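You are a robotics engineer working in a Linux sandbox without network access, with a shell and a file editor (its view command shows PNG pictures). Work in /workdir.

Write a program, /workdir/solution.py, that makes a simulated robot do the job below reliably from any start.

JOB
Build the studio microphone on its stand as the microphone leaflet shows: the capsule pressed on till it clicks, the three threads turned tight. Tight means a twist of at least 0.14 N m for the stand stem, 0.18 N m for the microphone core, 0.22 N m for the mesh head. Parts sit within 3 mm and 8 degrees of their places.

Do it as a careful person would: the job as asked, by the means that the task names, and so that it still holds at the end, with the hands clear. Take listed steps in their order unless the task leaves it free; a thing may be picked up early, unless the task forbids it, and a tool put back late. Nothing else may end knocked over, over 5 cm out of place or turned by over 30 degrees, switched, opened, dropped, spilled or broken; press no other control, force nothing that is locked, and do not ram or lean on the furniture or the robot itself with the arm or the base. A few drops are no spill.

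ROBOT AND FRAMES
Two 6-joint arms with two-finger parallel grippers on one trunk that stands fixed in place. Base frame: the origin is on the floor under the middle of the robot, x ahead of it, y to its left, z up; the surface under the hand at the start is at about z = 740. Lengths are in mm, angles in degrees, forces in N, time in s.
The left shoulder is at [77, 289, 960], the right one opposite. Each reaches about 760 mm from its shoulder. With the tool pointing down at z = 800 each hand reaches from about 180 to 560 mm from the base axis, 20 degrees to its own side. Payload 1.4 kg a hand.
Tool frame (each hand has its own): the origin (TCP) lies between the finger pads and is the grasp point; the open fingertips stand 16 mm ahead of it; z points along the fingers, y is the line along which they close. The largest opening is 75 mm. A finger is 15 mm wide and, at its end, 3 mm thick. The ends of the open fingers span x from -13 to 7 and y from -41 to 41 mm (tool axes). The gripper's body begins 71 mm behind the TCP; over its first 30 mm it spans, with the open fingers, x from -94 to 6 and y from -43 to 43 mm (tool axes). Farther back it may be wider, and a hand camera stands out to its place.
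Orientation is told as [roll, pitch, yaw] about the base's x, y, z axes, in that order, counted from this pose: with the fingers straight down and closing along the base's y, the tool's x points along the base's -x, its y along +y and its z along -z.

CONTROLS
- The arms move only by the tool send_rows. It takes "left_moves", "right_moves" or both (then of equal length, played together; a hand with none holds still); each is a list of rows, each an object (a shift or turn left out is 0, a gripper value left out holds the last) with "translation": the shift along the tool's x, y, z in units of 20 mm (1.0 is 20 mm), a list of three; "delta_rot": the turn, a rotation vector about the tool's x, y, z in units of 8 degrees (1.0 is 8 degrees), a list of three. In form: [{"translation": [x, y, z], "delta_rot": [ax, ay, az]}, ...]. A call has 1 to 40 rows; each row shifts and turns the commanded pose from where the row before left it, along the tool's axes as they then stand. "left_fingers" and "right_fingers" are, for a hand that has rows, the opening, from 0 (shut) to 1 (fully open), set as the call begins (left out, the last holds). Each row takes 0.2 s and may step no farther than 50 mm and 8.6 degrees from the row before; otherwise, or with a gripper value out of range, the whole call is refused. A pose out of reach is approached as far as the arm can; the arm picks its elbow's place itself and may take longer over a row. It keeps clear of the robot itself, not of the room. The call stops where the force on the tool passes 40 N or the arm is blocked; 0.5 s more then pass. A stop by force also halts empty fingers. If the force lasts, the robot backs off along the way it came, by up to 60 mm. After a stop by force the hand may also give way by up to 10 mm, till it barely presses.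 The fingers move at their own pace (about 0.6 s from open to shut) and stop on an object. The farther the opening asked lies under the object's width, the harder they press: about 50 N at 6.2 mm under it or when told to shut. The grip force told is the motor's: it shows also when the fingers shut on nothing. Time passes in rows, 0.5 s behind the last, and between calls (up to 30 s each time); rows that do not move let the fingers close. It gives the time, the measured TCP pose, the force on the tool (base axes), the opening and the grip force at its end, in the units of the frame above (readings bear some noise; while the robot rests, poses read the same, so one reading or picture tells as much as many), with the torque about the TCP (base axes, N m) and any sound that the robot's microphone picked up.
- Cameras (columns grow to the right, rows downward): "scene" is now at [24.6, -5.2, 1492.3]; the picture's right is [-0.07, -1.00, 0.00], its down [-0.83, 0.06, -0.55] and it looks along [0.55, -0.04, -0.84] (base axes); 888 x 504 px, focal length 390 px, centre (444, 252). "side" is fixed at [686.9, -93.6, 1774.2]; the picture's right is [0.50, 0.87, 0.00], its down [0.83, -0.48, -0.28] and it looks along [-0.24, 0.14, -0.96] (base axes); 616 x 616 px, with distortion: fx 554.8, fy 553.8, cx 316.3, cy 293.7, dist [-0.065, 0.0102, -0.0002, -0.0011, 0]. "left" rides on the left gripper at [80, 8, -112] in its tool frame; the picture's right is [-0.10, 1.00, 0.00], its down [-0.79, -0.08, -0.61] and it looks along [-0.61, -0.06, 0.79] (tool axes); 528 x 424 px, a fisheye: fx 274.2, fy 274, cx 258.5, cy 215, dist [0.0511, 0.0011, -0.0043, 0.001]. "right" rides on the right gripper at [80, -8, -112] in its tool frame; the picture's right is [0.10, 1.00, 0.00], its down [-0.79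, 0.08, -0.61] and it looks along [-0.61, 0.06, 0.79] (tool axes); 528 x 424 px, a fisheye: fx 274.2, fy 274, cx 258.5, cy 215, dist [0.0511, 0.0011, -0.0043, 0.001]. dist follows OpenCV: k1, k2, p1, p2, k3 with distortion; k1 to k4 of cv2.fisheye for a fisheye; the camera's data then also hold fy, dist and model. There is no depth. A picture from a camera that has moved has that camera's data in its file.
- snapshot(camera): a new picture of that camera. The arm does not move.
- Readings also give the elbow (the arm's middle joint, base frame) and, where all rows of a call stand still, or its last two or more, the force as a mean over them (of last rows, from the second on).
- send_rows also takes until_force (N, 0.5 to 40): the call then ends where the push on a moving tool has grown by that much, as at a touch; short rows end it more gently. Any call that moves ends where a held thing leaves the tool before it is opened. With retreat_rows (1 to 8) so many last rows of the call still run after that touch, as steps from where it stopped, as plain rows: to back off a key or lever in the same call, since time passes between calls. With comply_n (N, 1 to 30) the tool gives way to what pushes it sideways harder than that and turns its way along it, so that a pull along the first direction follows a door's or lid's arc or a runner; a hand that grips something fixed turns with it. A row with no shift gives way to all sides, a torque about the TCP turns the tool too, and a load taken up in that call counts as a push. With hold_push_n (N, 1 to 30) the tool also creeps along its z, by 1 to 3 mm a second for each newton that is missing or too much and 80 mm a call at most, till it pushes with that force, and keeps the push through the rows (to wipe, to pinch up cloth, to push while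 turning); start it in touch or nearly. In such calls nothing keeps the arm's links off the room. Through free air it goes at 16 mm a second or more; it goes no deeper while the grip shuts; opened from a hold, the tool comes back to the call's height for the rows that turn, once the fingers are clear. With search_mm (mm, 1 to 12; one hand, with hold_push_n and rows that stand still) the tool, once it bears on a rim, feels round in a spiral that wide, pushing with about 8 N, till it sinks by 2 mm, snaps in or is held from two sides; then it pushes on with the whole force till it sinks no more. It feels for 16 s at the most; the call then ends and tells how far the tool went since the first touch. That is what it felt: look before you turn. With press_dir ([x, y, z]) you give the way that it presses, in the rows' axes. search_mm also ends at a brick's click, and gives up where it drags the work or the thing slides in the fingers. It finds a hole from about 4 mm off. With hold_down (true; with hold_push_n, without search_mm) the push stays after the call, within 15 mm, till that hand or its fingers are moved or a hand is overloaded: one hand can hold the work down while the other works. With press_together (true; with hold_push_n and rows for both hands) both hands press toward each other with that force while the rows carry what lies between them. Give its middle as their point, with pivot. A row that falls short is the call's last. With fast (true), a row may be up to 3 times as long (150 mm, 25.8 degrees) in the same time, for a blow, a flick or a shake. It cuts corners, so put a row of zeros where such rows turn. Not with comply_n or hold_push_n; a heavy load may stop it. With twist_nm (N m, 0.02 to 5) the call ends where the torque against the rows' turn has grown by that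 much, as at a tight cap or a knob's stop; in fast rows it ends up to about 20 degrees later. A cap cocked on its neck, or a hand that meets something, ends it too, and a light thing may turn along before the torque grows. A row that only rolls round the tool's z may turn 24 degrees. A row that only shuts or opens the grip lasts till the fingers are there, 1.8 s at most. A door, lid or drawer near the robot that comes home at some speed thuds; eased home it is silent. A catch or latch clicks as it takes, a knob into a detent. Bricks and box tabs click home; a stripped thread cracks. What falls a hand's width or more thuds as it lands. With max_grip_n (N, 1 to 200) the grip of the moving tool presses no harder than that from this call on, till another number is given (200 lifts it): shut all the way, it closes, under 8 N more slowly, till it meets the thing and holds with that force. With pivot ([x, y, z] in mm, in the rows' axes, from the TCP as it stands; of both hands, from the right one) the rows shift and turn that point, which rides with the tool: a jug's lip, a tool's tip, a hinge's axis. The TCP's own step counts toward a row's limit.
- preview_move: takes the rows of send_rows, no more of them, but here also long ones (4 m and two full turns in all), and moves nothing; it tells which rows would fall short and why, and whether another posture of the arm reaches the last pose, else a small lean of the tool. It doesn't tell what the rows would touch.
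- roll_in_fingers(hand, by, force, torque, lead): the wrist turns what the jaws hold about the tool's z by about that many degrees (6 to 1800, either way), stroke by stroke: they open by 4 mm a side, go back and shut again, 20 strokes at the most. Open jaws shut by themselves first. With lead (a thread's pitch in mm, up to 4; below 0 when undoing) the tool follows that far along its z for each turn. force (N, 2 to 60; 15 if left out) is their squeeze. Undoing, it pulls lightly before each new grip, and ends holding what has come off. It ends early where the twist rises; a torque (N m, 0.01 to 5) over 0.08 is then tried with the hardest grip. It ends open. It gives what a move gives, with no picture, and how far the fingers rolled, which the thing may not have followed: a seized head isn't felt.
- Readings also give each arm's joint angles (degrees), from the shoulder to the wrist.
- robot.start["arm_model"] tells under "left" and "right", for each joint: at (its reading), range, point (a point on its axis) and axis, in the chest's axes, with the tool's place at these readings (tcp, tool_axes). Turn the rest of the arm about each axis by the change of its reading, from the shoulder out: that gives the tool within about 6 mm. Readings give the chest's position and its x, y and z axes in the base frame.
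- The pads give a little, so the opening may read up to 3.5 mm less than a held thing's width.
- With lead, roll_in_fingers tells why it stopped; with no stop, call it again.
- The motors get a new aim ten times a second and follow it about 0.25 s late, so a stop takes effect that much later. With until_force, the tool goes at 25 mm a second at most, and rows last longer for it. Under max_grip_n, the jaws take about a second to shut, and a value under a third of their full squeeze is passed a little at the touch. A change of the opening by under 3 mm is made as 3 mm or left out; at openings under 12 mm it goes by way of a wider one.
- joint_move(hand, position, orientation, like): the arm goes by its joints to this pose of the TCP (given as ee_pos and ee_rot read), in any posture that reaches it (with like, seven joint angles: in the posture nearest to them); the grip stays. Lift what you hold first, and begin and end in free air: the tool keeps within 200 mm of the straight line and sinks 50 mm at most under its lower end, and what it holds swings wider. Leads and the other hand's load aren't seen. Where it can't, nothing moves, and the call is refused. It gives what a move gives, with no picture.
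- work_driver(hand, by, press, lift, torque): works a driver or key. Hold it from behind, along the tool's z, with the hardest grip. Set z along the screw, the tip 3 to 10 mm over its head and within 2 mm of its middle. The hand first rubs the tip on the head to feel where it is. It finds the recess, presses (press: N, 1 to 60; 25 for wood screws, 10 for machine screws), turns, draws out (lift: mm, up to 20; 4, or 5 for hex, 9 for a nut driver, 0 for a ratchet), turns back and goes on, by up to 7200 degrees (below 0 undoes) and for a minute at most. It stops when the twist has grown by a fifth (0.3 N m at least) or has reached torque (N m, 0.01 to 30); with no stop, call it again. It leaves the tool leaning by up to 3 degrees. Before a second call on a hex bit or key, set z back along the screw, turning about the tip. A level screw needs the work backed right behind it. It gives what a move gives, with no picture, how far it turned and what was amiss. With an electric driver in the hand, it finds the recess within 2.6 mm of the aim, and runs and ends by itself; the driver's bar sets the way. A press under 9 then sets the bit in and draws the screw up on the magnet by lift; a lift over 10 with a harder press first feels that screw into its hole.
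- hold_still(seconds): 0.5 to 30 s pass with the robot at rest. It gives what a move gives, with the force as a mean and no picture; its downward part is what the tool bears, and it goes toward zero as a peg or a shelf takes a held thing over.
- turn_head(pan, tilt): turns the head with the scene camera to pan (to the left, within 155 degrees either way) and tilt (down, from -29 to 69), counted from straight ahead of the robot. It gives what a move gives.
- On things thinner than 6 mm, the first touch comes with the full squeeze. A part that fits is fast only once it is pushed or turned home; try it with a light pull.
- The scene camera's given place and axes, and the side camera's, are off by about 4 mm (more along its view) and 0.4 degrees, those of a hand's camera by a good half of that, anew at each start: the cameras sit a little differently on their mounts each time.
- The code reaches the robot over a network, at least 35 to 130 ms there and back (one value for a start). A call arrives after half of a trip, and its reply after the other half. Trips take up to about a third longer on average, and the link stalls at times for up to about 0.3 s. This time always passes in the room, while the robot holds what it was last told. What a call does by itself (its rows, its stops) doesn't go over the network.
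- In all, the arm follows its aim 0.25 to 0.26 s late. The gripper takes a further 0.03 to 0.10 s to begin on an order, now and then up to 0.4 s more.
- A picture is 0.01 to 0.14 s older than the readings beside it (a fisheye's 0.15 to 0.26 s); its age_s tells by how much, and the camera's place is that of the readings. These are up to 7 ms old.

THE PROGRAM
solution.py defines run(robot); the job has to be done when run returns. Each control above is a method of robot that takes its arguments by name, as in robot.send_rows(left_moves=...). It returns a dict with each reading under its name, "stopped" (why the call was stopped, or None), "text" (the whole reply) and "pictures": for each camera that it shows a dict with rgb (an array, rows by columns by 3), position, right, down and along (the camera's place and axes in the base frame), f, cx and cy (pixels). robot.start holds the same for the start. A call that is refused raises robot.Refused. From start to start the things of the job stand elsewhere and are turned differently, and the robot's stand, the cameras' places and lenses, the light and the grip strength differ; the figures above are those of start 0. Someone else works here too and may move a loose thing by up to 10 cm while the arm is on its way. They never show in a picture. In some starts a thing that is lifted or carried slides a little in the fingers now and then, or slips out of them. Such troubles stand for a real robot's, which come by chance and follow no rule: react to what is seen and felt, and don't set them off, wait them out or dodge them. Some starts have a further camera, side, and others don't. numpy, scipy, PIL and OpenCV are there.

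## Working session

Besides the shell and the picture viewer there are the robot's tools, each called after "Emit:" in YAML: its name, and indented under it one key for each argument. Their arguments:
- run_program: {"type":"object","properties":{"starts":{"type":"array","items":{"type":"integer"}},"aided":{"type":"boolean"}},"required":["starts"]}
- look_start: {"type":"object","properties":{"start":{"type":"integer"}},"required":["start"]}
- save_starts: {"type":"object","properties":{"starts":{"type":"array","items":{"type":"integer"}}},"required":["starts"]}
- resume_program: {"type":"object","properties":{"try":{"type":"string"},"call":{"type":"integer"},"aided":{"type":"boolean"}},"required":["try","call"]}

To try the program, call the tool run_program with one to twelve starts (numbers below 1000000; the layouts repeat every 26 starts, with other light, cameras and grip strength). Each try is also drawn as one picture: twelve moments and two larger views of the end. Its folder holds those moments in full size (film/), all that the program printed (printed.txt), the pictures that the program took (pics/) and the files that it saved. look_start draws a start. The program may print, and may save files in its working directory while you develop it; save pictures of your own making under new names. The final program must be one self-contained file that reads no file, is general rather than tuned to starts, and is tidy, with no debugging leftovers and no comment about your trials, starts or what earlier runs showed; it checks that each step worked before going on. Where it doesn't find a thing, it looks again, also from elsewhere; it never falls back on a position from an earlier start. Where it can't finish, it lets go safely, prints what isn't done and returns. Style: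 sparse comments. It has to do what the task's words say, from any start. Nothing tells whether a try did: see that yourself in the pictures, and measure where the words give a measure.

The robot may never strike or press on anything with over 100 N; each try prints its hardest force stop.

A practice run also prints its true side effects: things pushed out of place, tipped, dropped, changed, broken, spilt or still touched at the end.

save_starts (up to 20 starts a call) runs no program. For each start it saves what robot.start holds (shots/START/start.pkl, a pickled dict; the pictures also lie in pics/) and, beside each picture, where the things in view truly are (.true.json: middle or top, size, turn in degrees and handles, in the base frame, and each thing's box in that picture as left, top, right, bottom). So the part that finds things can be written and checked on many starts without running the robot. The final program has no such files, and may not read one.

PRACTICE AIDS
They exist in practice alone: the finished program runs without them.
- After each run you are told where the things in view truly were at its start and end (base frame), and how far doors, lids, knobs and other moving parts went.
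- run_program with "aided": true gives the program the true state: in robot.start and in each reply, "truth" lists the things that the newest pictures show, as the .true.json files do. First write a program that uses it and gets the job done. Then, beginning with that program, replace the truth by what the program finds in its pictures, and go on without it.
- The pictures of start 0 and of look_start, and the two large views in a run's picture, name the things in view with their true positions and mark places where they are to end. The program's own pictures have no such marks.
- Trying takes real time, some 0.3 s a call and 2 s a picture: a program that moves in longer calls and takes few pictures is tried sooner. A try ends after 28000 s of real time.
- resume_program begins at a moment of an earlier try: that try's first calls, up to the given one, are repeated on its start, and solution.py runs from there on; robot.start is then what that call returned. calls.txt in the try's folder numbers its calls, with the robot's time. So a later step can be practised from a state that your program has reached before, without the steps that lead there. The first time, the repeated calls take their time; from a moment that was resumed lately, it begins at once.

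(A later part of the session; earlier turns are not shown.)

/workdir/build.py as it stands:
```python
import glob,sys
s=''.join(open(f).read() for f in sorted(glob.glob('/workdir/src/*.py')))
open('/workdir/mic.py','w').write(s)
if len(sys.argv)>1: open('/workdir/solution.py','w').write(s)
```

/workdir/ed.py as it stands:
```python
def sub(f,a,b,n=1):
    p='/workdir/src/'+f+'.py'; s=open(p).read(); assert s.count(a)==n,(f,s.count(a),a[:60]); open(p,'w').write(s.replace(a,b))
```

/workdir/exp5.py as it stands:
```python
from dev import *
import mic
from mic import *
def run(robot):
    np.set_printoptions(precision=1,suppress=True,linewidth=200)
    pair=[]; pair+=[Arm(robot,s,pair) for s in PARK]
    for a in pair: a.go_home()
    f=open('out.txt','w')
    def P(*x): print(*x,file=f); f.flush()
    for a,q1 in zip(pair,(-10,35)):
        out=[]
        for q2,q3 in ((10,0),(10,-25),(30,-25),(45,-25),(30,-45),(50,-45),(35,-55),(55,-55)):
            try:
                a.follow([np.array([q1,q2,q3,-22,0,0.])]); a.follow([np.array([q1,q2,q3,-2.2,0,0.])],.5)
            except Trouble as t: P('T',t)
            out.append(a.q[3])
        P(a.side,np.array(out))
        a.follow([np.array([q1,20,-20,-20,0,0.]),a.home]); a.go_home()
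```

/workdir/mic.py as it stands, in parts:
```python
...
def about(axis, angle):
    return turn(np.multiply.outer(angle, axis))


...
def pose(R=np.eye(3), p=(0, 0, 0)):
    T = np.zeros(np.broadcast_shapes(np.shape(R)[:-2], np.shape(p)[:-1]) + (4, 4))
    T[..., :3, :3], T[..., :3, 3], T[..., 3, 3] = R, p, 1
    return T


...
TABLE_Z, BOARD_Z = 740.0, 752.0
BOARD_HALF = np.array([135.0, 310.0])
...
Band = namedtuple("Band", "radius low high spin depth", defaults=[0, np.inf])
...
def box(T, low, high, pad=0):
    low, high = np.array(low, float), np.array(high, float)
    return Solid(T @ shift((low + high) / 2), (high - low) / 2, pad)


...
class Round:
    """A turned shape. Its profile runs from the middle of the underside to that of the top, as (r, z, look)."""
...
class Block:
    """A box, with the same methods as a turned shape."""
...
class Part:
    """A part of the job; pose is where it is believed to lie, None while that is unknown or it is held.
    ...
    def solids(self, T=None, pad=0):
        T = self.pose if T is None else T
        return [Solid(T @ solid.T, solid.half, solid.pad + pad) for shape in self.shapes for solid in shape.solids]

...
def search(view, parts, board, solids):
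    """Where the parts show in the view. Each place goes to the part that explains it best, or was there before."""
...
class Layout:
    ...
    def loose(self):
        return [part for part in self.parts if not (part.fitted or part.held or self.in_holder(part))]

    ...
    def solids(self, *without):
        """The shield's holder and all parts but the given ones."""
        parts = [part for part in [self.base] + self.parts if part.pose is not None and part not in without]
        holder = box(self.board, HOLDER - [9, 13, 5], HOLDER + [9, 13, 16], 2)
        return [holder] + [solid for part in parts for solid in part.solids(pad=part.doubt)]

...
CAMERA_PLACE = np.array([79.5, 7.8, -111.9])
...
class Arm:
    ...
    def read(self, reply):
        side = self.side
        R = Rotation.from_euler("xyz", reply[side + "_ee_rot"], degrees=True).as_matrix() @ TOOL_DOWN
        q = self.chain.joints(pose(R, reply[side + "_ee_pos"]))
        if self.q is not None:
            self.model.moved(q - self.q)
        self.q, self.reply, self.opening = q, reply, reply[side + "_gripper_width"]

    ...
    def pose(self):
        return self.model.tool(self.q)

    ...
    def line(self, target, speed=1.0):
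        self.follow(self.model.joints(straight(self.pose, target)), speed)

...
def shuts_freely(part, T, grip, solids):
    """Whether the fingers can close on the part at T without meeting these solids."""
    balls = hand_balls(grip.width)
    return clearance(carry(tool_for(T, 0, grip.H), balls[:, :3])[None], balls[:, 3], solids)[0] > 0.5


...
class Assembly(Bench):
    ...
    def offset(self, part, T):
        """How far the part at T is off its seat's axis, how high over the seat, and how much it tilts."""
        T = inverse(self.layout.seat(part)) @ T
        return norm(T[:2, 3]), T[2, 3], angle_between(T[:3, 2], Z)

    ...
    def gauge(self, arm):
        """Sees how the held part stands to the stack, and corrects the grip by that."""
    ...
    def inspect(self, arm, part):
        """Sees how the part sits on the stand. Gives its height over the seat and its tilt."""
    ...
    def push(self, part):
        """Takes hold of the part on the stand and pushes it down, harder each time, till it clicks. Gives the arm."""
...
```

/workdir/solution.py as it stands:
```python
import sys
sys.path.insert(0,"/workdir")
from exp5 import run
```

```bash
cd /workdir; python3 - <<'EOF'
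import ast,re,collections
s=open('mic.py').read()
t=ast.parse(s)
names=collections.Counter(re.findall(r'[A-Za-z_][A-Za-z_0-9]*',s))
defs=[n.name for n in ast.walk(t) if isinstance(n,(ast.FunctionDef,ast.ClassDef))]
print('unused defs',[d for d in defs if names[d]<2])
for n in t.body:
    if isinstance(n,ast.Assign):
        for x in ast.walk(n.targets[0]):
            if isinstance(x,ast.Name) and names[x.id]<2: print('unused',x.id)
    if isinstance(n,(ast.Import,ast.ImportFrom)):
        for a in n.names:
            if names[(a.asname or a.name)]<2: print('unused import',a.name)
for f in ast.walk(t):
    if isinstance(f,ast.FunctionDef):
        st={x.id for x in ast.walk(f) if isinstance(x,ast.Name) and isinstance(x.ctx,ast.Store)}|{a.arg for a in f.args.args}
        ld={x.id for x in ast.walk(f) if isinstance(x,ast.Name) and isinstance(x.ctx,ast.Load)}
        u=st-ld-{'_','self'}
        if u: print(f.name,u)
L=s.split('\n'); print(len(L),'lines; >120:',sum(len(l)>120 for l in L),'max',max(map(len,L)))
for i,l in enumerate(L):
    if len(l)>120: print(i+1,len(l))
EOF
cat fake_all.txt | cut -c1-330
```

```text
unused defs ['__call__']
shuts_freely {'part'}
put_on {'tilt'}
press {'tilt'}
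2254 lines; >120: 22 max 130
629 130
632 124
637 125
639 122
641 128
644 126
649 127
710 127
755 125
770 121
1092 121
1354 123
1487 123
1489 127
1552 124
1678 127
1690 129
1705 123
1889 127
1943 129
1963 123
2235 126
```

```bash
cd /workdir; awk 'length>120 {print FILENAME":"FNR": "$0}' src/*.py
```

```text
src/30_parts.py:169:                             Block([-63.5, -14, 14], [-44.5, 14, 30], "metal"), Block([-57, -6.5, 29.9], [-51, 6.5, 30], "hole")]),
src/30_parts.py:172:         Part("rubber damper", [Round((4.8, 0, None), (16.8, 0, "red"), (16.8, 10, "red"), (4.8, 10, "red"), (0, 10, None))],
src/30_parts.py:177:         Part("sleeve", [Round((18.2, 0, "hole"), (22, 0, "beige"), (22, 48, "beige"), (18.2, 48, "beige"), (0, 48, "hole"))],
src/30_parts.py:179:         Part("trim ring", [Round((18.4, 0, None), (22.8, 0, "blue"), (22.8, 9, "blue"), (18.4, 9, "blue"), (0, 9, None))],
src/30_parts.py:181:         Part("capsule", [Round((2.7, 0, "hole"), (12.5, 0, "gold"), (12.5, 19.7, "gold"), (9.8, 20, "gold"), (0, 20, "white"))],
src/30_parts.py:184:                                  (20.2, 46, "metal"), (0, 46, "mesh"))], (0, 0, 149), entry=7.5, over=28, play=5, squeeze=25),
src/30_parts.py:189:              bands=[Band(4 if spin % 180 else 7, 40, 92, spin) for spin in range(0, 360, 90)] + [Band(7, 60, 112, depth=2.8)])]
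src/35_room.py:61:     return [box(board, [-900, -1500, -300], [900, 1500, TABLE_Z - BOARD_Z]), box(board, [*-BOARD_HALF, -50], [*BOARD_HALF, 0])]
src/37_sight.py:38:     top, low, high = (carry(inverse(board), view.ground(uv, z))[..., :2] for z in (BOARD_Z, TABLE_Z, BOARD_Z + STAND_HEIGHT))
src/37_sight.py:53:     for zone, reach in ((green & ~stand, ~table), (table, ~green), (rim, 0.4 * rim), (stand, 4.0 * stand), (rest, rest)):
src/37_sight.py:375:         parts = [part for part in self.loose() if part.pose is None or Likeness(view, part, part.pose, fixed).seen > 0.6]
src/40_arm.py:200:         """Brings the tip to its target. A dying shake undoes the joints' friction and shows where the command truly is."""
src/40_arm.py:333:         up, home = (unit(way - dot(way, closing) * closing) for way in (Z, unit((self.chain.root - T[:3, 3]) * [1, 1, 0])))
src/40_arm.py:335:         ways = [up, up + 0.3 * home, up + 0.5 * back, up + 0.7 * home, up + 1.2 * back, 1.2 * back + 0.3 * up, -1.2 * T[:3, 2]]
src/50_grasp.py:27:             touch = ((line[..., 0] > -9) & (line[..., 0] < 6.5) & (line[..., 2] > -12) & (line[..., 2] < 15.5)).sum(1).min()
src/50_grasp.py:153:         picks.append(np.array([reach_costs(arm, part.spins, poses, slanted, near, board) for arm in arms]) + (angle / 14) ** 2)
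src/50_grasp.py:165:             there[:, hand, useful] = reach_costs(arm, part.spins[::2], places, [grips[k] for k in useful], solids, board).min(-1)
src/50_grasp.py:180:     return Move(arms[arm], grips[grip], poses[way], part.spins[spin], askew(grips[grip], angles[slant]).H, targets[target])
src/60_bench.py:184:             costs = reach_costs(arm, part.spins, shift(drop * Z) @ targets, [arm.grip], self.solids(), self.layout.board)[:, 0]
src/70_steps.py:27:         costs = np.vstack([reach_costs(arm, part.spins, [T], grips, self.solids(part), layout.board, rise) for arm in self.arms])
src/70_steps.py:47:         self.face(helper, layout.seat(part, height)[:3, 3], 170, screens, carry(arm.pose, [CAMERA_PLACE])[0], 25, reserved)
src/70_steps.py:319:         steps = self.screw, self.seat_down, self.screw, self.seat_down, self.seat_down, self.press, self.screw, self.seat_down
```

```bash
cd /workdir; cp mic.py old/mic_before_wrap.py; cat > e71.py <<'EOF'
from ed import sub
import re
s=open('src/30_parts.py').read()
i=s.index('    return [\n        Part("stand base"')
s=s[:i]+'''    return [
        Part("stand base", [Round((72, 0, "black"), (72, 14, "black"), (19, 14, "black"), (12, 22, "black"),
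                                  (4.6, 22, "black"), (4.6, 33, "metal"), (0, 33, "metal")),
                            Block([-63.5, -14, 14], [-44.5, 14, 30], "metal"),
                            Block([-57, -6.5, 29.9], [-51, 6.5, 30], "hole")]),
        Part("stand stem", [Round((5, 0, "hole"), (12, 0, "metal"), (12, 42, "metal"), (4.5, 42, "metal"),
                                  (4.5, 62, "metal"), (0, 62, "metal"))],
             (0, 0, 22), entry=11, play=5),
        Part("rubber damper", [Round((4.8, 0, None), (16.8, 0, "red"), (16.8, 10, "red"), (4.8, 10, "red"),
                                     (0, 10, None))],
             (0, 0, 64), entry=20, squeeze=20, either_way=True),
        Part("microphone core", [Round((5.5, 0, "hole"), (21.8, 0, "black"), (21.8, 18, "black"), (17.5, 18, "black"),
                                       (17.5, 68, "works"), (17.5, 82, "metal"), (2.7, 82, "metal"), (2.7, 91, "gold"),
                                       (0, 91, "gold"))],
             (0, 0, 74.5), entry=9.5, play=4),
        Part("sleeve", [Round((18.2, 0, "hole"), (22, 0, "beige"), (22, 48, "beige"), (18.2, 48, "beige"),
                              (0, 48, "hole"))],
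             (0, 0, 92.5), entry=64, over=73, squeeze=20, either_way=True),
        Part("trim ring", [Round((18.4, 0, None), (22.8, 0, "blue"), (22.8, 9, "blue"), (18.4, 9, "blue"),
                                 (0, 9, None))],
             (0, 0, 140.5), entry=16, over=25, squeeze=20, either_way=True),
        Part("capsule", [Round((2.7, 0, "hole"), (12.5, 0, "gold"), (12.5, 19.7, "gold"), (9.8, 20, "gold"),
                               (0, 20, "white"))],
             (0, 0, 157), entry=8.5, play=1.5),
        Part("mesh head", [Round((18.5, 0, "hole"), (22.5, 0, "metal"), (22.5, 11.7, "metal"), (22.5, 45, "mesh"),
                                 (20.2, 46, "metal"), (0, 46, "mesh"))],
             (0, 0, 149), entry=7.5, over=28, play=5, squeeze=25),
        Part("pop shield", [Block([-2.5, -6, 0], [2.5, 6, 21], "metal"), Block([-3.5, -7, 21], [3.5, 7, 127], "black"),
                            Round((30.5, 0, "black"), (36.8, 0, "black"), (36.8, 7, "black"), (30.5, 7, "black"),
                                  (0, 7, "black"), T=pose(about(Y, 90), [-3.5, 0, 163]), pad=10)],
             (-54, 0, 14), entry=16,
             bands=[Band(4 if spin % 180 else 7, 40, 92, spin) for spin in range(0, 360, 90)]
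             + [Band(7, 60, 112, depth=2.8)])]
'''
open('src/30_parts.py','w').write(s)
sub('35_room','TABLE_Z - BOARD_Z]), box(board, [*-BOARD_HALF','TABLE_Z - BOARD_Z]),\n            box(board, [*-BOARD_HALF')
sub('37_sight','[..., :2] for z in (BOARD_Z, TABLE_Z,','[..., :2]\n                      for z in (BOARD_Z, TABLE_Z,')
sub('37_sight','(rim, 0.4 * rim), (stand, 4.0 * stand), (rest, rest)):','(rim, 0.4 * rim), (stand, 4.0 * stand),\n                        (rest, rest)):')
sub('37_sight','[part for part in self.loose() if part.pose is None or Likeness','[part for part in self.loose()\n                 if part.pose is None or Likeness')
sub('40_arm',"A dying shake undoes the joints' friction and shows where the command truly is.","A dying shake undoes the joints' friction and shows where the command is.")
sub('40_arm','closing * closing) for way in (Z,'.replace('closing * closing','closing) * closing'),'closing) * closing)\n                    for way in (Z,')
sub('40_arm','up + 1.2 * back, 1.2 * back + 0.3 * up, -1.2 * T[:3, 2]]','up + 1.2 * back, 1.2 * back + 0.3 * up,\n                -1.2 * T[:3, 2]]')
sub('50_grasp','(line[..., 0] < 6.5) & (line[..., 2] > -12)','(line[..., 0] < 6.5)\n                     & (line[..., 2] > -12)')
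sub('50_grasp','near, board) for arm in arms]) + (angle / 14) ** 2)','near, board) for arm in arms])\n                     + (angle / 14) ** 2)')
sub('50_grasp','[grips[k] for k in useful], solids, board).min(-1)','[grips[k] for k in useful],\n                                                 solids, board).min(-1)')
sub('50_grasp','angles[slant]).H, targets[target])','angles[slant]).H,\n                targets[target])')
sub('60_bench','[arm.grip], self.solids(), self.layout.board)[:, 0]','[arm.grip], self.solids(),\n                                self.layout.board)[:, 0]')
sub('70_steps','layout.board, rise) for arm in self.arms])','layout.board, rise)\n                           for arm in self.arms])')
sub('70_steps','[CAMERA_PLACE])[0], 25, reserved)','[CAMERA_PLACE])[0], 25,\n                  reserved)')
sub('70_steps','steps = self.screw, self.seat_down, self.screw, self.seat_down, self.seat_down, self.press, self.screw, self.seat_down','steps = (self.screw, self.seat_down, self.screw, self.seat_down, self.seat_down, self.press, self.screw,\n                 self.seat_down)')
EOF
python3 e71.py; python3 build.py; python3 - <<'EOF'
import ast,difflib
a=ast.unparse(ast.parse(open('/workdir/mic.py').read())).split('\n'); b=ast.unparse(ast.parse(open('/workdir/old/mic_before_wrap.py').read())).split('\n')
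for l in difflib.unified_diff(b,a,n=0,lineterm=''): print(l[:200])
EOF
python3 - <<'EOF'
import sys; sys.path.insert(0,'/workdir')
from ed import sub
sub('50_grasp','def shuts_freely(part, T, grip, solids):\n    """Whether the fingers can close on the part at T','def shuts_freely(T, grip, solids):\n    """Whether the fingers can close on a part at T')
sub('70_steps','shuts_freely(part, T, grip, below)','shuts_freely(T, grip, below)')
sub('70_steps','off, height, tilt = self.offset(part, self.gauge(arm))','off, height, _ = self.offset(part, self.gauge(arm))')
sub('70_steps','height, tilt = self.inspect(arm if part.clicked else self.push(part), part)','height, _ = self.inspect(arm if part.clicked else self.push(part), part)')
EOF
python3 build.py; awk 'length>120 {print FILENAME":"FNR": "$0}' src/*.py; grep -n shuts_freely *.py src/*.py | grep -v '^e[0-9]' | head; cut -c1-400 fake_all.txt
```

```text
--- 
+++ 
@@ -1169 +1169 @@
-        """Brings the tip to its target. A dying shake undoes the joints' friction and shows where the command truly is."""
+        """Brings the tip to its target. A dying shake undoes the joints' friction and shows where the command is."""
mic.py:1647:def shuts_freely(T, grip, solids):
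mic.py:1965:        return costs + np.array([[0 if shuts_freely(T, grip, below) else np.inf] for grip in grips])
src/50_grasp.py:107:def shuts_freely(T, grip, solids):
src/70_steps.py:29:        return costs + np.array([[0 if shuts_freely(T, grip, below) else np.inf] for grip in grips])
```

```bash
cd /workdir; sleep 560; cut -c1-420 fake_all.txt
```

```text
== 0 base [480. -70.] t1065 | stem: l60/24 S222 (5s) | damper: r25/34 (4s) | core: l-50/35>U l55/35 S208 (10s) | sleeve: l-40/44>L r60/44W7 (13s) | ring: l35/46 (5s) | capsule: r25/25 (7s) | head: r25/45 S138 (7s) | shield: r70/14 (7s)
== 1 base [480.  30.] t1066 | stem: l-105/24>L l60/24 S218 (12s) | damper: l25/34 (4s) | core: l55/35 S148 (6s) | sleeve: l25/44 (6s) | ring: l25/46 (4s) | capsule: l25/25 (7s) | head: l40/45 S128 (7s) | shield: r70/14 (6s)
== 2 base [430.  30.] t1024 | stem: l-75/24>L r60/24 S222 (13s) | damper: r50/34 (5s) | core: l60/35 S222 (8s) | sleeve: l25/44 (5s) | ring: r25/46 (4s) | capsule: l25/25 (9s) | head: l50/45 S142 (8s) | shield: r70/14 (7s)
== 3 base [530.  30.] t1151 | stem: l-85/24>L l60/24 S132 (8s) | damper: l25/34 (3s) | core: l60/35 S112 (5s) | sleeve: l60/44 (7s) | ring: r50/46 (4s) | capsule: r50/25 (7s) | head: r135/45>L l60/45 S112 (16s) | shield: r70/14 (7s)
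== 4 base [480.  30.] t1106 | stem: l-75/24>L l60/24 S222 (13s) | damper: r35/34 (4s) | core: l-100/35>L l60/35 S138 (9s) | sleeve: l35/44 (6s) | ring: l25/46 (5s) | capsule: r50/25 (8s) | head: r55/45 S128 (8s) | shield: r70/14 (7s)
== 5 base [480. -70.] t1069 | stem: l60/24W2 S222 (6s) | damper: r25/34 (4s) | core: r95/35>L r60/35 S172 (13s) | sleeve: l-40/44>U r25/44 (17s) | ring: r25/46 (4s) | capsule: r25/25 (8s) | head: r45/45 S128 (7s) | shield: r70/14 (7s)
== 6 base [430.  30.] t1067 | stem: l-75/24>L r60/24W11 S222 (13s) | damper: l20/34 (5s) | core: l-65/35>L r60/35 S222 (16s) | sleeve: l25/44 (6s) | ring: r50/46 (5s) | capsule: l45/25 (8s) | head: l40/45 S158 (7s) | shield: r70/14 (7s)
== 7 base [430. -20.] t998 | stem: l50/24 S222 (6s) | damper: l25/34 (5s) | core: l60/35 S212 (8s) | sleeve: l25/44 (6s) | ring: r20/46a7W12 (8s) | capsule: r25/25 (8s) | head: r45/45 S138 (7s) | shield: r70/14 (7s)
== 8 base [480.  30.] t1098 | stem: l105/24>L l60/24 S222 (11s) | damper: l25/34 (4s) | core: l-65/35>L r60/35 S138 (10s) | sleeve: l55/44 (5s) | ring: r45/46 (4s) | capsule: r50/25 (7s) | head: r35/45W7 S128 (6s) | shield: r70/14 (6s)
== 9 base [530.  80.] t1027 | stem: l60/24 S222 (4s) | damper: l25/34 (3s) | core: l60/35 S142 (5s) | sleeve: l55/44 (6s) | ring: l25/46 (4s) | capsule: l25/25 (7s) | head: l55/45 S122 (5s) | shield: r70/14 (6s)
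== 10 base [ 530. -120.] t1121 | stem: l-55/24>U r60/24 S222 (8s) | damper: r25/34 (4s) | core: l60/35W2 S128 (6s) | sleeve: r55/44 (5s) | ring: r25/46 (4s) | capsule: r25/25 (6s) | head: r-30/45>U r35/45 S118 (13s) | shield: r70/14 (6s)
== 11 base [430. -20.] t997 | stem: l60/24 S222 (5s) | damper: r50/34 (5s) | core: l60/35 S222 (7s) | sleeve: l55/44 (5s) | ring: r45/46 (5s) | capsule: r25/25 (8s) | head: r30/45 S138 (6s) | shield: r70/14 (7s)
== 12 base [480. -20.] t1063 | stem: l105/24>L l60/24 S222 (11s) | damper: r25/34 (5s) | core: l95/35>L l60/35 S142 (9s) | sleeve: l55/44 (5s) | ring: r25/46 (4s) | capsule: r50/25 (8s) | head: r45/45 S122 (6s) | shield: r70/14 (7s)
== 13 base [ 430. -120.] t1039 | stem: l-75/24>L r60/24 S222 (12s) | damper: r60/34 (5s) | core: r-45/35>U r25/35 S222 (17s) | sleeve: r55/44 (7s) | ring: r25/46 (5s) | capsule: r25/25 (9s) | head: r-65/45>L r55/45 S222 (16s) | shield: r70/14 (7s)
== 14 base [ 530. -120.] t1061 | stem: l60/24 S222 (6s) | damper: r50/34 (5s) | core: r-40/35>U r35/35 S148 (11s) | sleeve: r55/44 (5s) | ring: r25/46 (4s) | capsule: r25/25 (7s) | head: r45/45 S128 (6s) | shield: r70/14 (6s)
== 15 base [480.  80.] t1037 | stem: l95/24>L l60/24 S222 (11s) | damper: l25/34 (5s) | core: l60/35 S222 (6s) | sleeve: l-40/44>U l25/44 (12s) | ring: l25/46 (4s) | capsule: l45/25 (7s) | head: r55/45 S142 (7s) | shield: r70/14 (6s)
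== 16 base [430. -70.] t1018 | stem: r-90/24>L r60/24 S222 (11s) | damper: l30/34 (4s) | core: r-100/35>L r60/35 S222 (14s) | sleeve: l55/44 (5s) | ring: r25/46 (5s) | capsule: r25/25 (8s) | head: r55/45 S212 (7s) | shield: r70/14 (6s)
== 17 base [480.  30.] t1069 | stem: l-90/24>L l60/24 S222 (11s) | damper: l25/34 (4s) | core: l115/35>L l60/35 S158 (10s) | sleeve: l25/44 (5s) | ring: r25/46 (4s) | capsule: l35/25 (7s) | head: l55/45 S128 (6s) | shield: r70/14 (6s)
== 18 base [530. -20.] t1128 | stem: l95/24>L l60/24 S122 (7s) | damper: l50/34 (3s) | core: l60/35 S118 (5s) | sleeve: l55/44 (5s) | ring: r50/46 (4s) | capsule: r50/25 (6s) | head: r55/45 S108 (5s) | shield: r70/14 (6s)
== 19 base [580. -70.] t1172 | stem: l-45/24>U r60/24 S118 (7s) | damper: l50/34 (3s) | core: l-40/35>U l60/35 S118 (10s) | sleeve: l55/44 (3s) | ring: r50/46 (3s) | capsule: r50/25 (5s) | head: r60/45 S108 (5s) | shield: r70/14 (6s)
== 20 base [ 530. -120.] t1042 | stem: r60/24 S222 (4s) | damper: r25/34 (3s) | core: r55/35 S122 (6s) | sleeve: r55/44 (5s) | ring: r25/46 (3s) | capsule: r25/25 (6s) | head: r60/45 S112 (5s) | shield: r70/14 (6s)
```

```bash
cd /workdir; sleep 100; tail -n 5 fake_all.txt | cut -c1-420; pgrep -f fake.py | wc -l; python3 build.py x; python3 -c "import ast;ast.parse(open('solution.py').read())"; mkdir -p old; cp solution.py old/solution_058.py; cp -r src old/src_058
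```

```text
== 20 base [ 530. -120.] t1042 | stem: r60/24 S222 (4s) | damper: r25/34 (3s) | core: r55/35 S122 (6s) | sleeve: r55/44 (5s) | ring: r25/46 (3s) | capsule: r25/25 (6s) | head: r60/45 S112 (5s) | shield: r70/14 (6s)
== 21 base [530. -70.] t1112 | stem: l-40/24>U l45/24 S212 (7s) | damper: r25/34 (4s) | core: l60/35 S128 (5s) | sleeve: l55/44 (4s) | ring: r25/46 (3s) | capsule: r-45/25a28>L r60/25 (12s) | head: r60/45 S112 (7s) | shield: r70/14 (6s)
== 22 base [480. -70.] t1029 | stem: r95/24>L r60/24 S222 (10s) | damper: l45/34 (3s) | core: l60/35 S172 (5s) | sleeve: r55/44 (6s) | ring: r25/46 (4s) | capsule: r25/25 (7s) | head: r40/45 S122 (6s) | shield: r70/14 (6s)
== 23 base [480.  30.] t1059 | stem: l75/24>L l60/24 S222 (12s) | damper: l15/34 (5s) | core: l60/44 S148 (8s) | sleeve: l25/44 (5s) | ring: r50/46 (4s) | capsule: r30/25a7W10 (19s) | head: r45/45 S128 (6s) | shield: r70/14 (6s)
== 24 base [480. -20.] t1069 | stem: l95/24>L l60/24 S222 (10s) | damper: l25/34 (4s) | core: l55/35 S138 (6s) | sleeve: r55/44 (8s) | ring: r25/46 (4s) | capsule: r35/25 (6s) | head: r40/45 S118 (7s) | shield: r70/14 (6s)
4
```

Emit:
run_program:
  starts: [127,124,114,111]
  aided: false

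```text
start 127: the program ran to its end; ended at 787 s after 388 calls; force stops 0; side effects: none; picture: runs/058_start127/film.png
truly, at the start (base frame, mm): rubber damper middle [324.0, 252.0, 752.0], turned 159.0 degrees; microphone sleeve middle [534.0, 315.0, 776.0], turned 167.0 degrees; trim ring middle [446.0, -198.0, 756.0], turned -94.0 degrees; pop shield middle [542.0, -210.0, 852.0], turned -90.0 degrees; stand stem middle [407.0, 374.0, 752.0], turned 109.0 degrees; microphone core middle [362.0, 110.0, 772.0], turned 80.0 degrees; microphone capsule middle [592.0, -167.0, 762.0], turned -27.0 degrees; mesh head middle [596.0, -101.0, 775.0], turned -120.0 degrees; folded orange t-shirt middle [463.0, -410.0, 771.0], turned -89.0 degrees; folded orange t-shirt middle [473.0, -406.0, 750.0], turned -91.0 degrees; microphone stand base middle [480.0, 30.0, 768.0], turned -90.0 degrees; microphone work board middle [470.0, 30.0, 754.0], turned -90.0 degrees; earplug case middle [480.0, -695.0, 749.0], turned -2.0 degrees
truly, at the end (base frame, mm): rubber damper middle [324.0, 252.0, 752.0], turned 159.0 degrees; microphone sleeve middle [534.0, 315.0, 776.0], turned 167.0 degrees; trim ring middle [446.0, -198.0, 756.0], turned -94.0 degrees; pop shield middle [543.0, -210.0, 852.0], turned -90.0 degrees; stand stem middle [481.0, 30.0, 805.0], turned 115.0 degrees; microphone core middle [361.0, 110.0, 772.0], turned 80.0 degrees; microphone capsule middle [592.0, -167.0, 762.0], turned -27.0 degrees; mesh head middle [596.0, -101.0, 775.0], turned -120.0 degrees; folded orange t-shirt middle [463.0, -410.0, 771.0], turned -89.0 degrees; folded orange t-shirt middle [473.0, -406.0, 750.0], turned -91.0 degrees; earplug case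 middle [480.0, -695.0, 749.0], turned -2.0 degrees
Trouble with the stand stem: the stand stem is not screwed down tight.
Trouble with the stand stem: the stand stem is not on the stand.
Trouble with the stand stem: the stand stem is not on the stand.
Trouble with the stand stem: the stand stem is not on the stand.
Trouble with the stand stem: the stand stem is not screwed down tight.
Trouble with the stand stem: the stand stem is not on the stand.
Not done: the stand stem could not be fitted. Still to fit: stand stem, rubber damper, microphone core, sleeve, trim ring, capsule, mesh head, pop shield.

start 124: the program ran to its end; ended at 1618 s after 733 calls; force stops 0; side effects: none; picture: runs/058_start124/film.png
truly, at the start (base frame, mm): rubber damper middle [487.0, 38.0, 757.0], turned 179.0 degrees; microphone sleeve middle [407.0, 49.0, 776.0], turned -44.0 degrees; trim ring middle [386.0, -397.0, 756.0], turned -26.0 degrees; pop shield middle [592.0, -360.0, 852.0], turned -90.0 degrees; stand stem middle [445.0, 192.0, 764.0], turned 59.0 degrees; microphone core middle [383.0, -142.0, 770.0], turned 178.0 degrees; microphone capsule middle [481.0, -305.0, 762.0], turned -33.0 degrees; mesh head middle [675.0, -244.0, 769.0], turned -72.0 degrees; microphone stand base middle [530.0, -120.0, 768.0], turned -90.0 degrees; microphone work board middle [520.0, -120.0, 754.0], turned -90.0 degrees
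truly, at the end (base frame, mm): rubber damper middle [532.0, -119.0, 821.0], turned 162.0 degrees; microphone sleeve middle [532.0, -119.0, 868.0], turned -66.0 degrees; trim ring middle [531.0, -119.0, 897.0], turned 52.0 degrees; pop shield middle [478.0, -119.0, 866.0], turned -91.0 degrees; stand stem middle [532.0, -119.0, 805.0], turned 109.0 degrees; microphone core middle [532.0, -119.0, 872.0], turned 165.0 degrees; microphone capsule middle [532.0, -119.0, 919.0], turned -18.0 degrees; mesh head middle [532.0, -119.0, 924.0], turned -68.0 degrees; folded orange t-shirt middle [513.0, -560.0, 771.0], turned -89.0 degrees; folded orange t-shirt middle [523.0, -556.0, 750.0], turned -91.0 degrees; yellow block middle [565.0, 608.0, 752.0], turned -86.0 degrees
Trouble with the mesh head: a move of the right hand fell short (stopped in row 8 (right hand): the held thing left the tool; the commanded pose is now the measured one).
The microphone is built.

start 114: the program ran to its end; ended at 1672 s after 748 calls; force stops 0; side effects: none; picture: runs/058_start114/film.png
truly, at the start (base frame, mm): rubber damper middle [395.0, 61.0, 757.0], turned -161.0 degrees; microphone sleeve middle [466.0, 83.0, 776.0], turned -153.0 degrees; trim ring middle [419.0, -200.0, 756.0], turned 91.0 degrees; pop shield middle [592.0, -360.0, 852.0], turned -90.0 degrees; stand stem middle [616.0, 61.0, 764.0], turned -77.0 degrees; microphone core middle [383.0, -14.0, 770.0], turned 118.0 degrees; microphone capsule middle [521.0, -270.0, 762.0], turned 12.0 degrees; mesh head middle [637.0, -296.0, 775.0], turned 79.0 degrees; folded orange t-shirt middle [513.0, -560.0, 771.0], turned -89.0 degrees; folded orange t-shirt middle [523.0, -556.0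, 750.0], turned -91.0 degrees; yellow block middle [565.0, 608.0, 752.0], turned -86.0 degrees
truly, at the end (base frame, mm): rubber damper middle [528.0, -119.0, 821.0], turned -145.0 degrees; microphone sleeve middle [529.0, -119.0, 868.0], turned 175.0 degrees; trim ring middle [528.0, -119.0, 897.0], turned 75.0 degrees; pop shield middle [475.0, -118.0, 866.0], turned -91.0 degrees; stand stem middle [529.0, -119.0, 805.0], turned -173.0 degrees; microphone core middle [529.0, -119.0, 872.0], turned -163.0 degrees; microphone capsule middle [529.0, -119.0, 919.0], turned 23.0 degrees; mesh head middle [529.0, -119.0, 924.0], turned 161.0 degrees; folded orange t-shirt middle [513.0, -560.0, 771.0], turned -89.0 degrees; folded orange t-shirt middle [523.0, -556.0, 750.0], turned -91.0 degrees; yellow block middle [565.0, 608.0, 752.0], turned -86.0 degrees
The microphone is built.

start 111: the program ran to its end; ended at 1834 s after 798 calls; force stops 0; side effects: none; picture: runs/058_start111/film.png
truly, at the start (base frame, mm): rubber damper middle [423.0, 175.0, 757.0], turned 180.0 degrees; microphone sleeve middle [485.0, 122.0, 776.0], turned -148.0 degrees; trim ring middle [538.0, -298.0, 756.0], turned -80.0 degrees; pop shield middle [492.0, -260.0, 852.0], turned -90.0 degrees; stand stem middle [387.0, 327.0, 752.0], turned -137.0 degrees; microphone core middle [317.0, 87.0, 772.0], turned -46.0 degrees; microphone capsule middle [533.0, -144.0, 762.0], turned 151.0 degrees; mesh head middle [549.0, -35.0, 775.0], turned -69.0 degrees; microphone stand base middle [430.0, -20.0, 768.0], turned -90.0 degrees; microphone work board middle [420.0, -20.0, 754.0], turned -90.0 degrees; folded orange t-shirt middle [413.0,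 -460.0, 771.0], turned -89.0 degrees; folded orange t-shirt middle [423.0, -456.0, 750.0], turned -91.0 degrees
truly, at the end (base frame, mm): rubber damper middle [430.0, -19.0, 821.0], turned 153.0 degrees; microphone sleeve middle [430.0, -19.0, 868.0], turned 56.0 degrees; trim ring middle [429.0, -19.0, 897.0], turned -12.0 degrees; pop shield middle [376.0, -18.0, 866.0], turned -90.0 degrees; stand stem middle [430.0, -19.0, 805.0], turned -53.0 degrees; microphone core middle [430.0, -19.0, 872.0], turned 149.0 degrees; microphone capsule middle [430.0, -19.0, 919.0], turned -168.0 degrees; mesh head middle [430.0, -19.0, 924.0], turned -69.0 degrees; folded orange t-shirt middle [413.0, -460.0, 771.0], turned -89.0 degrees; folded orange t-shirt middle [423.0, -456.0, 750.0], turned -91.0 degrees; yellow block middle [465.0, 708.0, 752.0], turned -86.0 degrees; earplug case middle [430.0, -745.0, 749.0], turned -2.0 degrees; red block middle [543.0, 708.0, 765.0], turned -95.0 degrees; orange t-shirt middle [665.0, -506.0, 778.0], its own corners (two of the hem, then the upper outer ends) [[653.0, -525.0, 745.0], [662.0, -473.0, 746.0], [636.0, -417.0, 745.0], [726.0, -555.0, 745.0]], the middle of its top edge [658.0, -480.0, 813.0], 18% lying open
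Trouble with the sleeve: a move of the left hand fell short (stopped in row 7 (left hand): the held thing left the tool; the commanded pose is now the measured one).
Trouble with the capsule: a move of the right hand fell short (stopped in row 8 (right hand): the held thing left the tool; the commanded pose is now the measured one).
The microphone is built.
```

```bash
cd /workdir; ls runs/058_start127 runs/058_start127/pics | head -80; cat pic.py; grep -n -i "snapshot" runs/058_start127/calls.txt | cut -c1-100 | head -80
```

```text
runs/058_start127:
calls.txt
film
film.png
pics
printed.txt
solution.py

runs/058_start127/pics:
000_left.json
000_left.png
000_right.json
000_right.png
000_scene.json
000_scene.png
000_side.json
000_side.png
004_scene.json
004_scene.png
005_scene.json
005_scene.png
008_left.json
008_left.png
010_left.json
010_left.png
015_right.json
015_right.png
018_right.json
018_right.png
024_left.json
024_left.png
028_left.json
028_left.png
038_left.json
038_left.png
048_left.json
048_left.png
055_right.json
055_right.png
068_right.json
068_right.png
069_left.json
069_left.png
076_right.json
076_right.png
077_left.json
077_left.png
086_right.json
086_right.png
087_left.json
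087_left.png
097_left.json
097_left.png
205_left.json
205_left.png
206_right.json
206_right.png
220_left.json
220_left.png
221_right.json
221_right.png
226_left.json
226_left.png
252_left.json
252_left.png
253_right.json
253_right.png
266_left.json
266_left.png
267_right.json
267_right.png
273_left.json
273_left.png
296_left.json
296_left.png
297_right.json
297_right.png
310_left.json
310_left.png
311_right.json
import sys,glob,cv2,numpy as np,re
# pic.py RUN START call call ... -> pics/a.png (pictures of these snapshot calls)
d=glob.glob(f'runs/{int(sys.argv[1]):03d}_start{sys.argv[2]}')[0]
snaps=[int(l.split()[0]) for l in open(d+'/calls.txt') if 'snapshot' in l]
fs=sorted((f for f in glob.glob(d+'/pics/*.png') if not f.split('/')[-1].startswith('000')),key=lambda f:int(f.split('/')[-1].split('_')[0]))
assert len(fs)==len(snaps),(len(fs),len(snaps))
ims=[]
for c in map(int,sys.argv[3:]):
    k=max(i for i,s in enumerate(snaps) if s<=c); im=cv2.imread(fs[k])
    im=cv2.resize(im,(747,424))[:,110:638] if 'scene' in fs[k] else im[::-1,::-1]
    im=(255*(im/255.)**.75).astype(np.uint8).copy(); cv2.putText(im,'%d %s'%(snaps[k],fs[k].split('/')[-1]),(30,20),0,.6,(0,255,255),2); ims.append(im)
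n=min(3,len(ims))
while len(ims)%n: ims.append(ims[0]*0)
cv2.imwrite('pics/a.png',np.vstack([np.hstack(ims[i:i+n]) for i in range(0,len(ims),n)]))
4:4 3.6 s snapshot
5:5 3.8 s snapshot
7:7 13.0 s snapshot
9:9 16.1 s snapshot
13:13 23.8 s snapshot
15:15 27.0 s snapshot
19:19 42.5 s snapshot
22:22 55.3 s snapshot
29:29 73.9 s snapshot
37:37 87.2 s snapshot
42:42 101.4 s snapshot
52:52 130.6 s snapshot
53:53 130.7 s snapshot
58:58 142.6 s snapshot
59:59 142.7 s snapshot
66:66 161.5 s snapshot
67:67 161.6 s snapshot
75:75 180.9 s snapshot
172:172 352.7 s snapshot
173:173 352.8 s snapshot
185:185 381.8 s snapshot
186:186 381.9 s snapshot
191:191 395.5 s snapshot
215:215 436.0 s snapshot
216:216 436.1 s snapshot
228:228 464.9 s snapshot
229:229 465.0 s snapshot
234:234 478.3 s snapshot
256:256 519.5 s snapshot
257:257 519.6 s snapshot
269:269 548.0 s snapshot
270:270 548.2 s snapshot
275:275 562.0 s snapshot
296:296 600.6 s snapshot
297:297 600.7 s snapshot
309:309 628.9 s snapshot
310:310 629.0 s snapshot
315:315 642.6 s snapshot
338:338 685.2 s snapshot
339:339 685.3 s snapshot
351:351 714.5 s snapshot
352:352 714.5 s snapshot
357:357 727.8 s snapshot
379:379 769.6 s snapshot
380:380 769.7 s snapshot
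```

View /workdir/runs/058_start127/film.png

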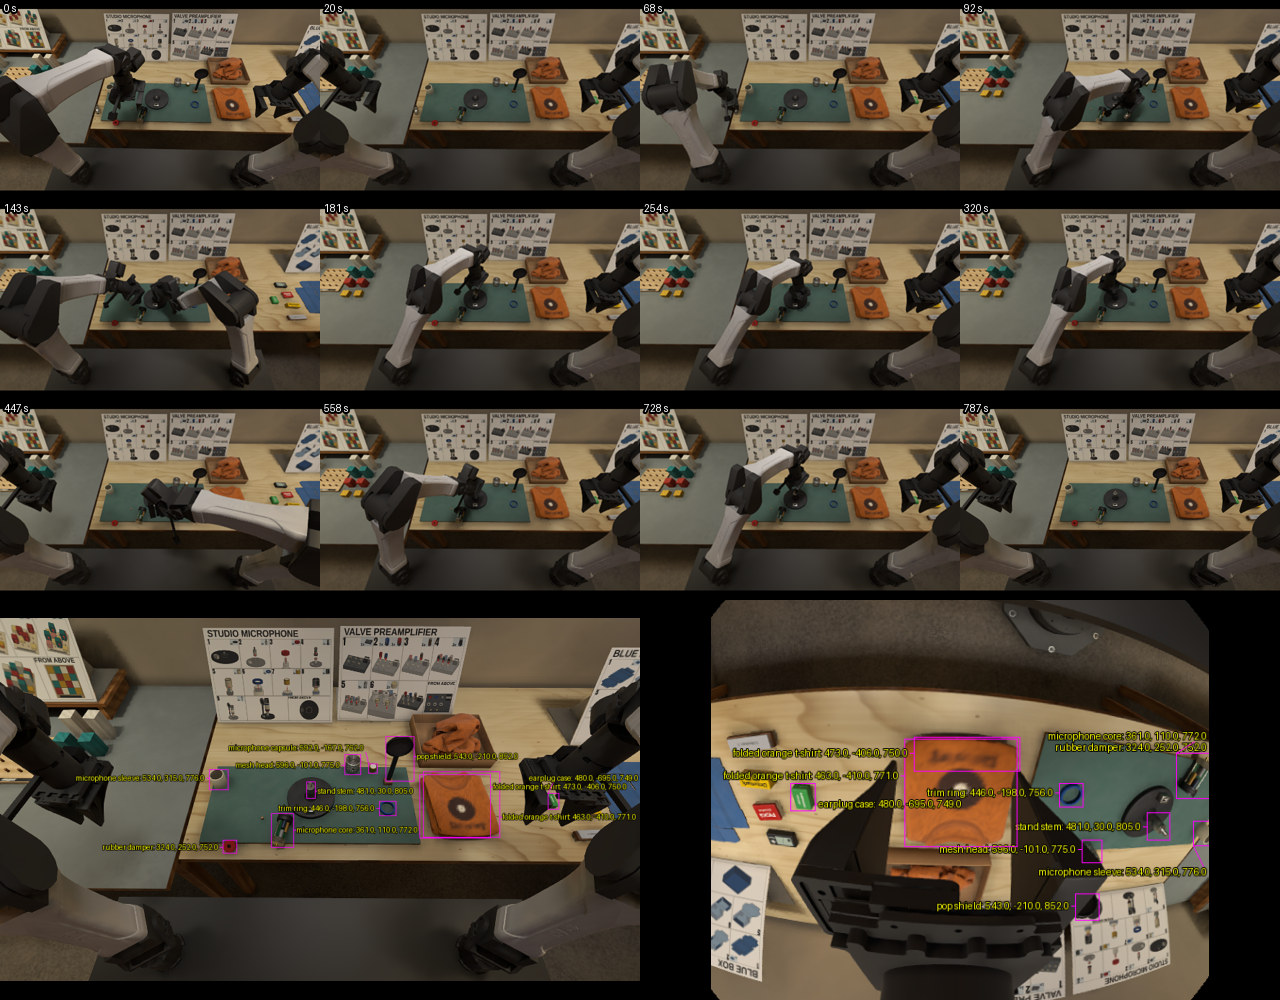

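```bash
cd /workdir; python3 pic.py 58 127 172 173 185 186 215 216; sed -n '160,216p' runs/058_start127/calls.txt | cut -c1-150
```

```text
160 330.9 s send_rows
161 333.8 s send_rows
162 336.8 s send_rows
163 339.2 s send_rows
164 339.9 s send_rows
165 340.7 s send_rows
166 341.5 s send_rows
167 343.0 s send_rows
168 344.2 s send_rows
169 346.9 s send_rows
170 348.4 s send_rows
171 352.7 s send_rows
172 352.7 s snapshot
173 352.8 s snapshot
174 356.9 s send_rows
175 358.9 s send_rows
176 363.4 s send_rows
177 364.1 s joint_move
178 368.4 s send_rows
179 369.1 s joint_move
180 369.9 s joint_move
181 370.7 s joint_move
182 372.3 s send_rows
183 377.3 s send_rows
184 381.8 s send_rows
185 381.8 s snapshot
186 381.9 s snapshot
187 386.6 s send_rows
188 390.9 s send_rows
189 391.6 s joint_move
190 395.4 s send_rows
191 395.5 s snapshot
192 398.1 s send_rows
193 399.4 s send_rows
194 402.4 s send_rows
195 405.4 s send_rows
196 410.0 s send_rows
197 412.1 s send_rows
198 412.9 s send_rows
199 413.6 s send_rows
200 414.4 s send_rows
201 415.2 s send_rows
202 416.7 s send_rows
203 417.9 s send_rows
204 420.1 s send_rows
205 422.2 s send_rows
206 423.1 s send_rows
207 423.9 s send_rows
208 424.6 s send_rows
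209 425.6 s send_rows
210 426.4 s send_rows
211 427.9 s send_rows
212 429.1 s send_rows
213 431.8 s send_rows
214 436.0 s send_rows
215 436.0 s snapshot
216 436.1 s snapshot
```

View /workdir/pics/a.png

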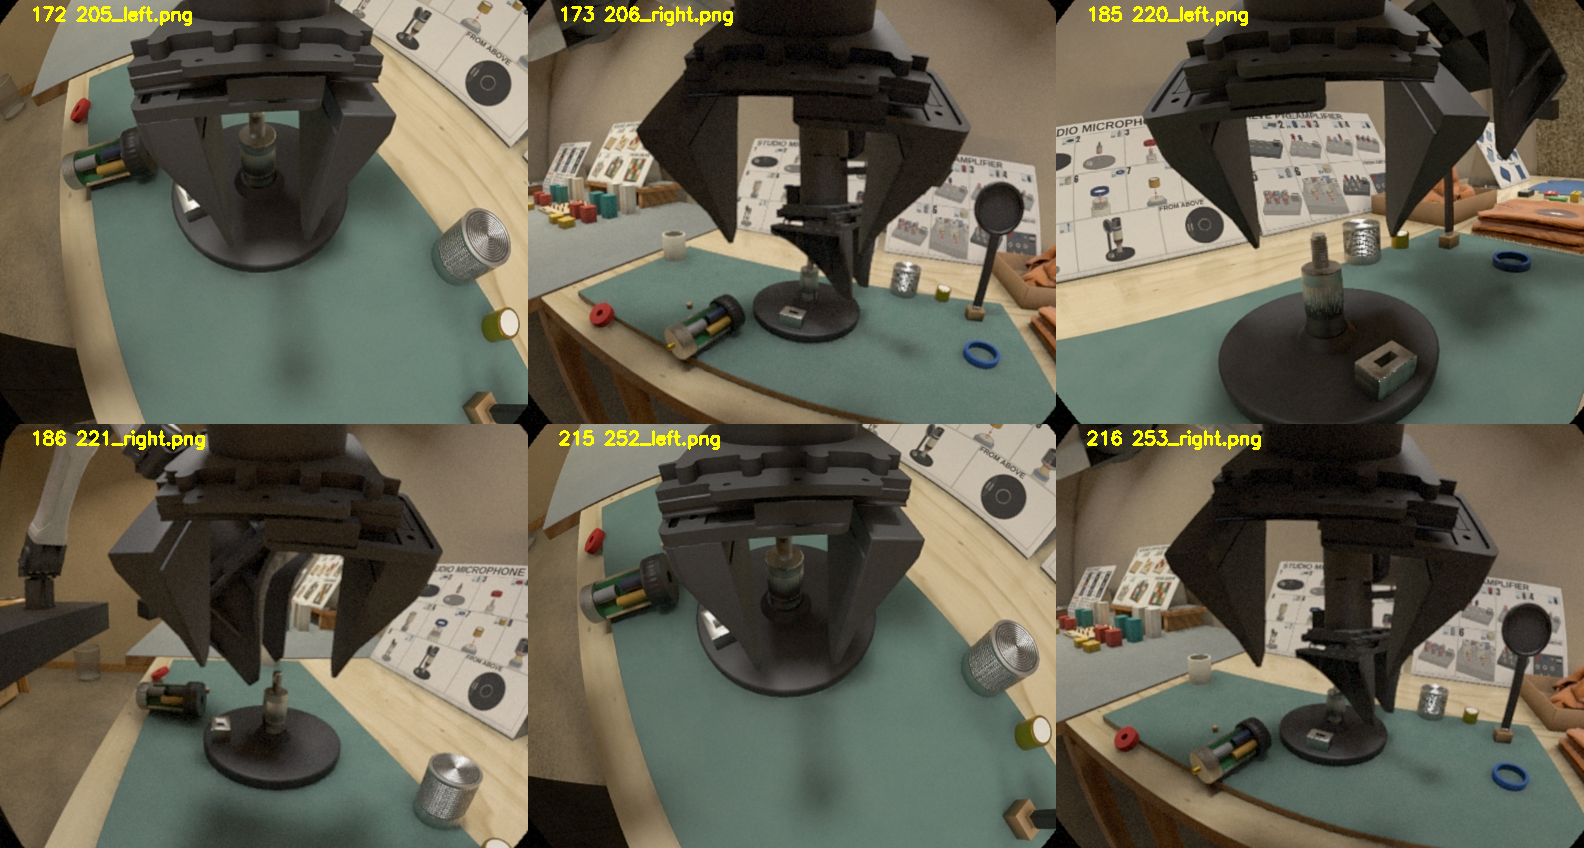

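```bash
cd /workdir; python3 - <<'EOF'
import glob,re,collections,numpy as np
D=collections.defaultdict(list)
for f in sorted(glob.glob('runs/05[24]_*/log.txt')+glob.glob('runs/04[35]_*/log.txt')):
    L=open(f).read().split('\n')
    for i,l in enumerate(L):
        if ' DONE ' in l:
            p=[x for x in L[max(0,i-3):i] if '  fit ' in x]
            if not p: continue
            m=re.search(r'fit (.*?) prior .*-> \[(.*?)\] tilt \[(.*?)\] e (\S+) c (\S+)',p[-1])
            v=np.array(m[2].split(),float); t=np.array(m[3].split(),float)
            D[m[1]].append((float(m[4]),float(m[5]),v[2],np.hypot(*t),np.hypot(*v[:2])))
for k,v in D.items():
    v=np.array(v); s=v[:,0]+.4*v[:,1]
    print('%-16s n%d'%(k,len(v)),'e',np.percentile(v[:,0],[0,10,50]).round(2),'c',np.percentile(v[:,1],[0,10,50]).round(2),'s',np.percentile(s,[0,10,50]).round(2),'h',np.percentile(v[:,2],[0,10,50,90,100]).round(1),'tilt',np.percentile(v[:,3],[50,90,100]).round(1),'xy',np.percentile(v[:,4],[50,100]).round(1))
EOF
grep -h "TROUBLE" runs/05[24]_*/log.txt runs/04[35]_*/log.txt | cut -c16-110 | sort | uniq -c | sort -rn | head -30
```

```text
stand stem       n32 e [0.57 0.61 0.7 ] c [-0.41 -0.26  0.21] s [0.57 0.59 0.8 ] h [-0.8 -0.1  0.6  1.2  1.6] tilt [1.1 2.3 2.8] xy [0.6 1.9]
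rubber damper    n32 e [0.91 0.98 1.06] c [-0.86 -0.69  1.54] s [0.62 0.79 1.64] h [0.1 0.4 0.8 1.2 1.5] tilt [1.1 2.1 2.8] xy [0.7 1.7]
microphone core  n31 e [0.54 0.61 0.7 ] c [-0.24 -0.2   0.36] s [0.44 0.68 0.8 ] h [-0.3 -0.1  0.3  0.8  1.4] tilt [0.6 1.2 2.7] xy [0.4 2. ]
sleeve           n30 e [0.81 0.92 1.06] c [-0.61 -0.16  1.56] s [0.74 1.02 1.64] h [-1.  -0.6 -0.3  0.7  1.7] tilt [0.8 1.6 2.3] xy [0.5 1. ]
trim ring        n30 e [0.95 0.98 1.03] c [0.12 0.38 0.92] s [1.06 1.17 1.39] h [-0.3 -0.2  0.2  0.4  0.8] tilt [1.  1.6 2.1] xy [0.7 1.2]
capsule          n28 e [0.75 0.77 0.88] c [-0.84 -0.71  0.36] s [0.52 0.62 0.99] h [-0.1  0.2  0.5  0.7  0.9] tilt [0.6 1.1 2.3] xy [0.4 0.9]
mesh head        n28 e [0.79 0.85 0.91] c [0.12 0.63 1.01] s [1.03 1.13 1.33] h [0.3 0.7 1.  1.3 1.4] tilt [0.5 1.2 2.4] xy [0.4 0.8]
pop shield       n28 e [0.84 0.89 1.04] c [-0.29  0.44  1.25] s [0.72 1.12 1.58] h [-0.1  0.5  0.9  1.5  4.5] tilt [0.5 1.7 1.9] xy [1.1 3.2]
      6   TROUBLE no grip on the capsule leads to its place < plan_move fetch put_on fit build run
      5   TROUBLE the sleeve is not to be found < find fetch put_on fit build run
      5   TROUBLE the microphone core is not to be found < find fetch put_on fit build run
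      5   TROUBLE the microphone core is not on the stand < inspect recover fit build run
      2   TROUBLE the microphone core is not screwed down tight < screw fit build run
      2   TROUBLE the capsule is not to be found < find fetch put_on fit build run
      2   TROUBLE the capsule could not be fitted < fit build run
      2   TROUBLE a move of the left hand fell short (stopped in row 7 (left hand): the held thing left
      1   TROUBLE the stand stem is not screwed down tight < screw fit build run
      1   TROUBLE the stand stem is not on the stand < inspect recover fit build run
      1   TROUBLE the sleeve doesn't show in the hand as it should < gauge line_up put_on fit build run
      1   TROUBLE the sleeve doesn't enter < put_on fit build run
      1   TROUBLE the sleeve could not be fitted < fit build run
      1   TROUBLE the right hand was stopped: stopped in row 9 (right hand): the held thing left the to
      1   TROUBLE the right hand has no free way < route travel park withdraw run
      1   TROUBLE the pop shield doesn't go down < seat_down fit build run
      1   TROUBLE the microphone core could not be fitted < fit build run
      1   TROUBLE the mesh head doesn't enter < put_on fit build run
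      1   TROUBLE the left hand was stopped: stopped in row 6 (left hand): the held thing left the tool
      1   TROUBLE the left hand was stopped: stopped in row 4 (right hand): the force on the tool passe
      1   TROUBLE the capsule is not on the stand < inspect press fit build run
      1   TROUBLE a move of the right hand fell short (stopped in row 6 (right hand): the held thing le
      1   TROUBLE a move of the left hand fell short (stopped in row 8 (left hand): the held thing left
      1   TROUBLE a move of the left hand fell short (stopped in row 6 (left hand): the held thing left
      1   TROUBLE a move of the left hand fell short (out of reach) < halt run follow travel face atten
```

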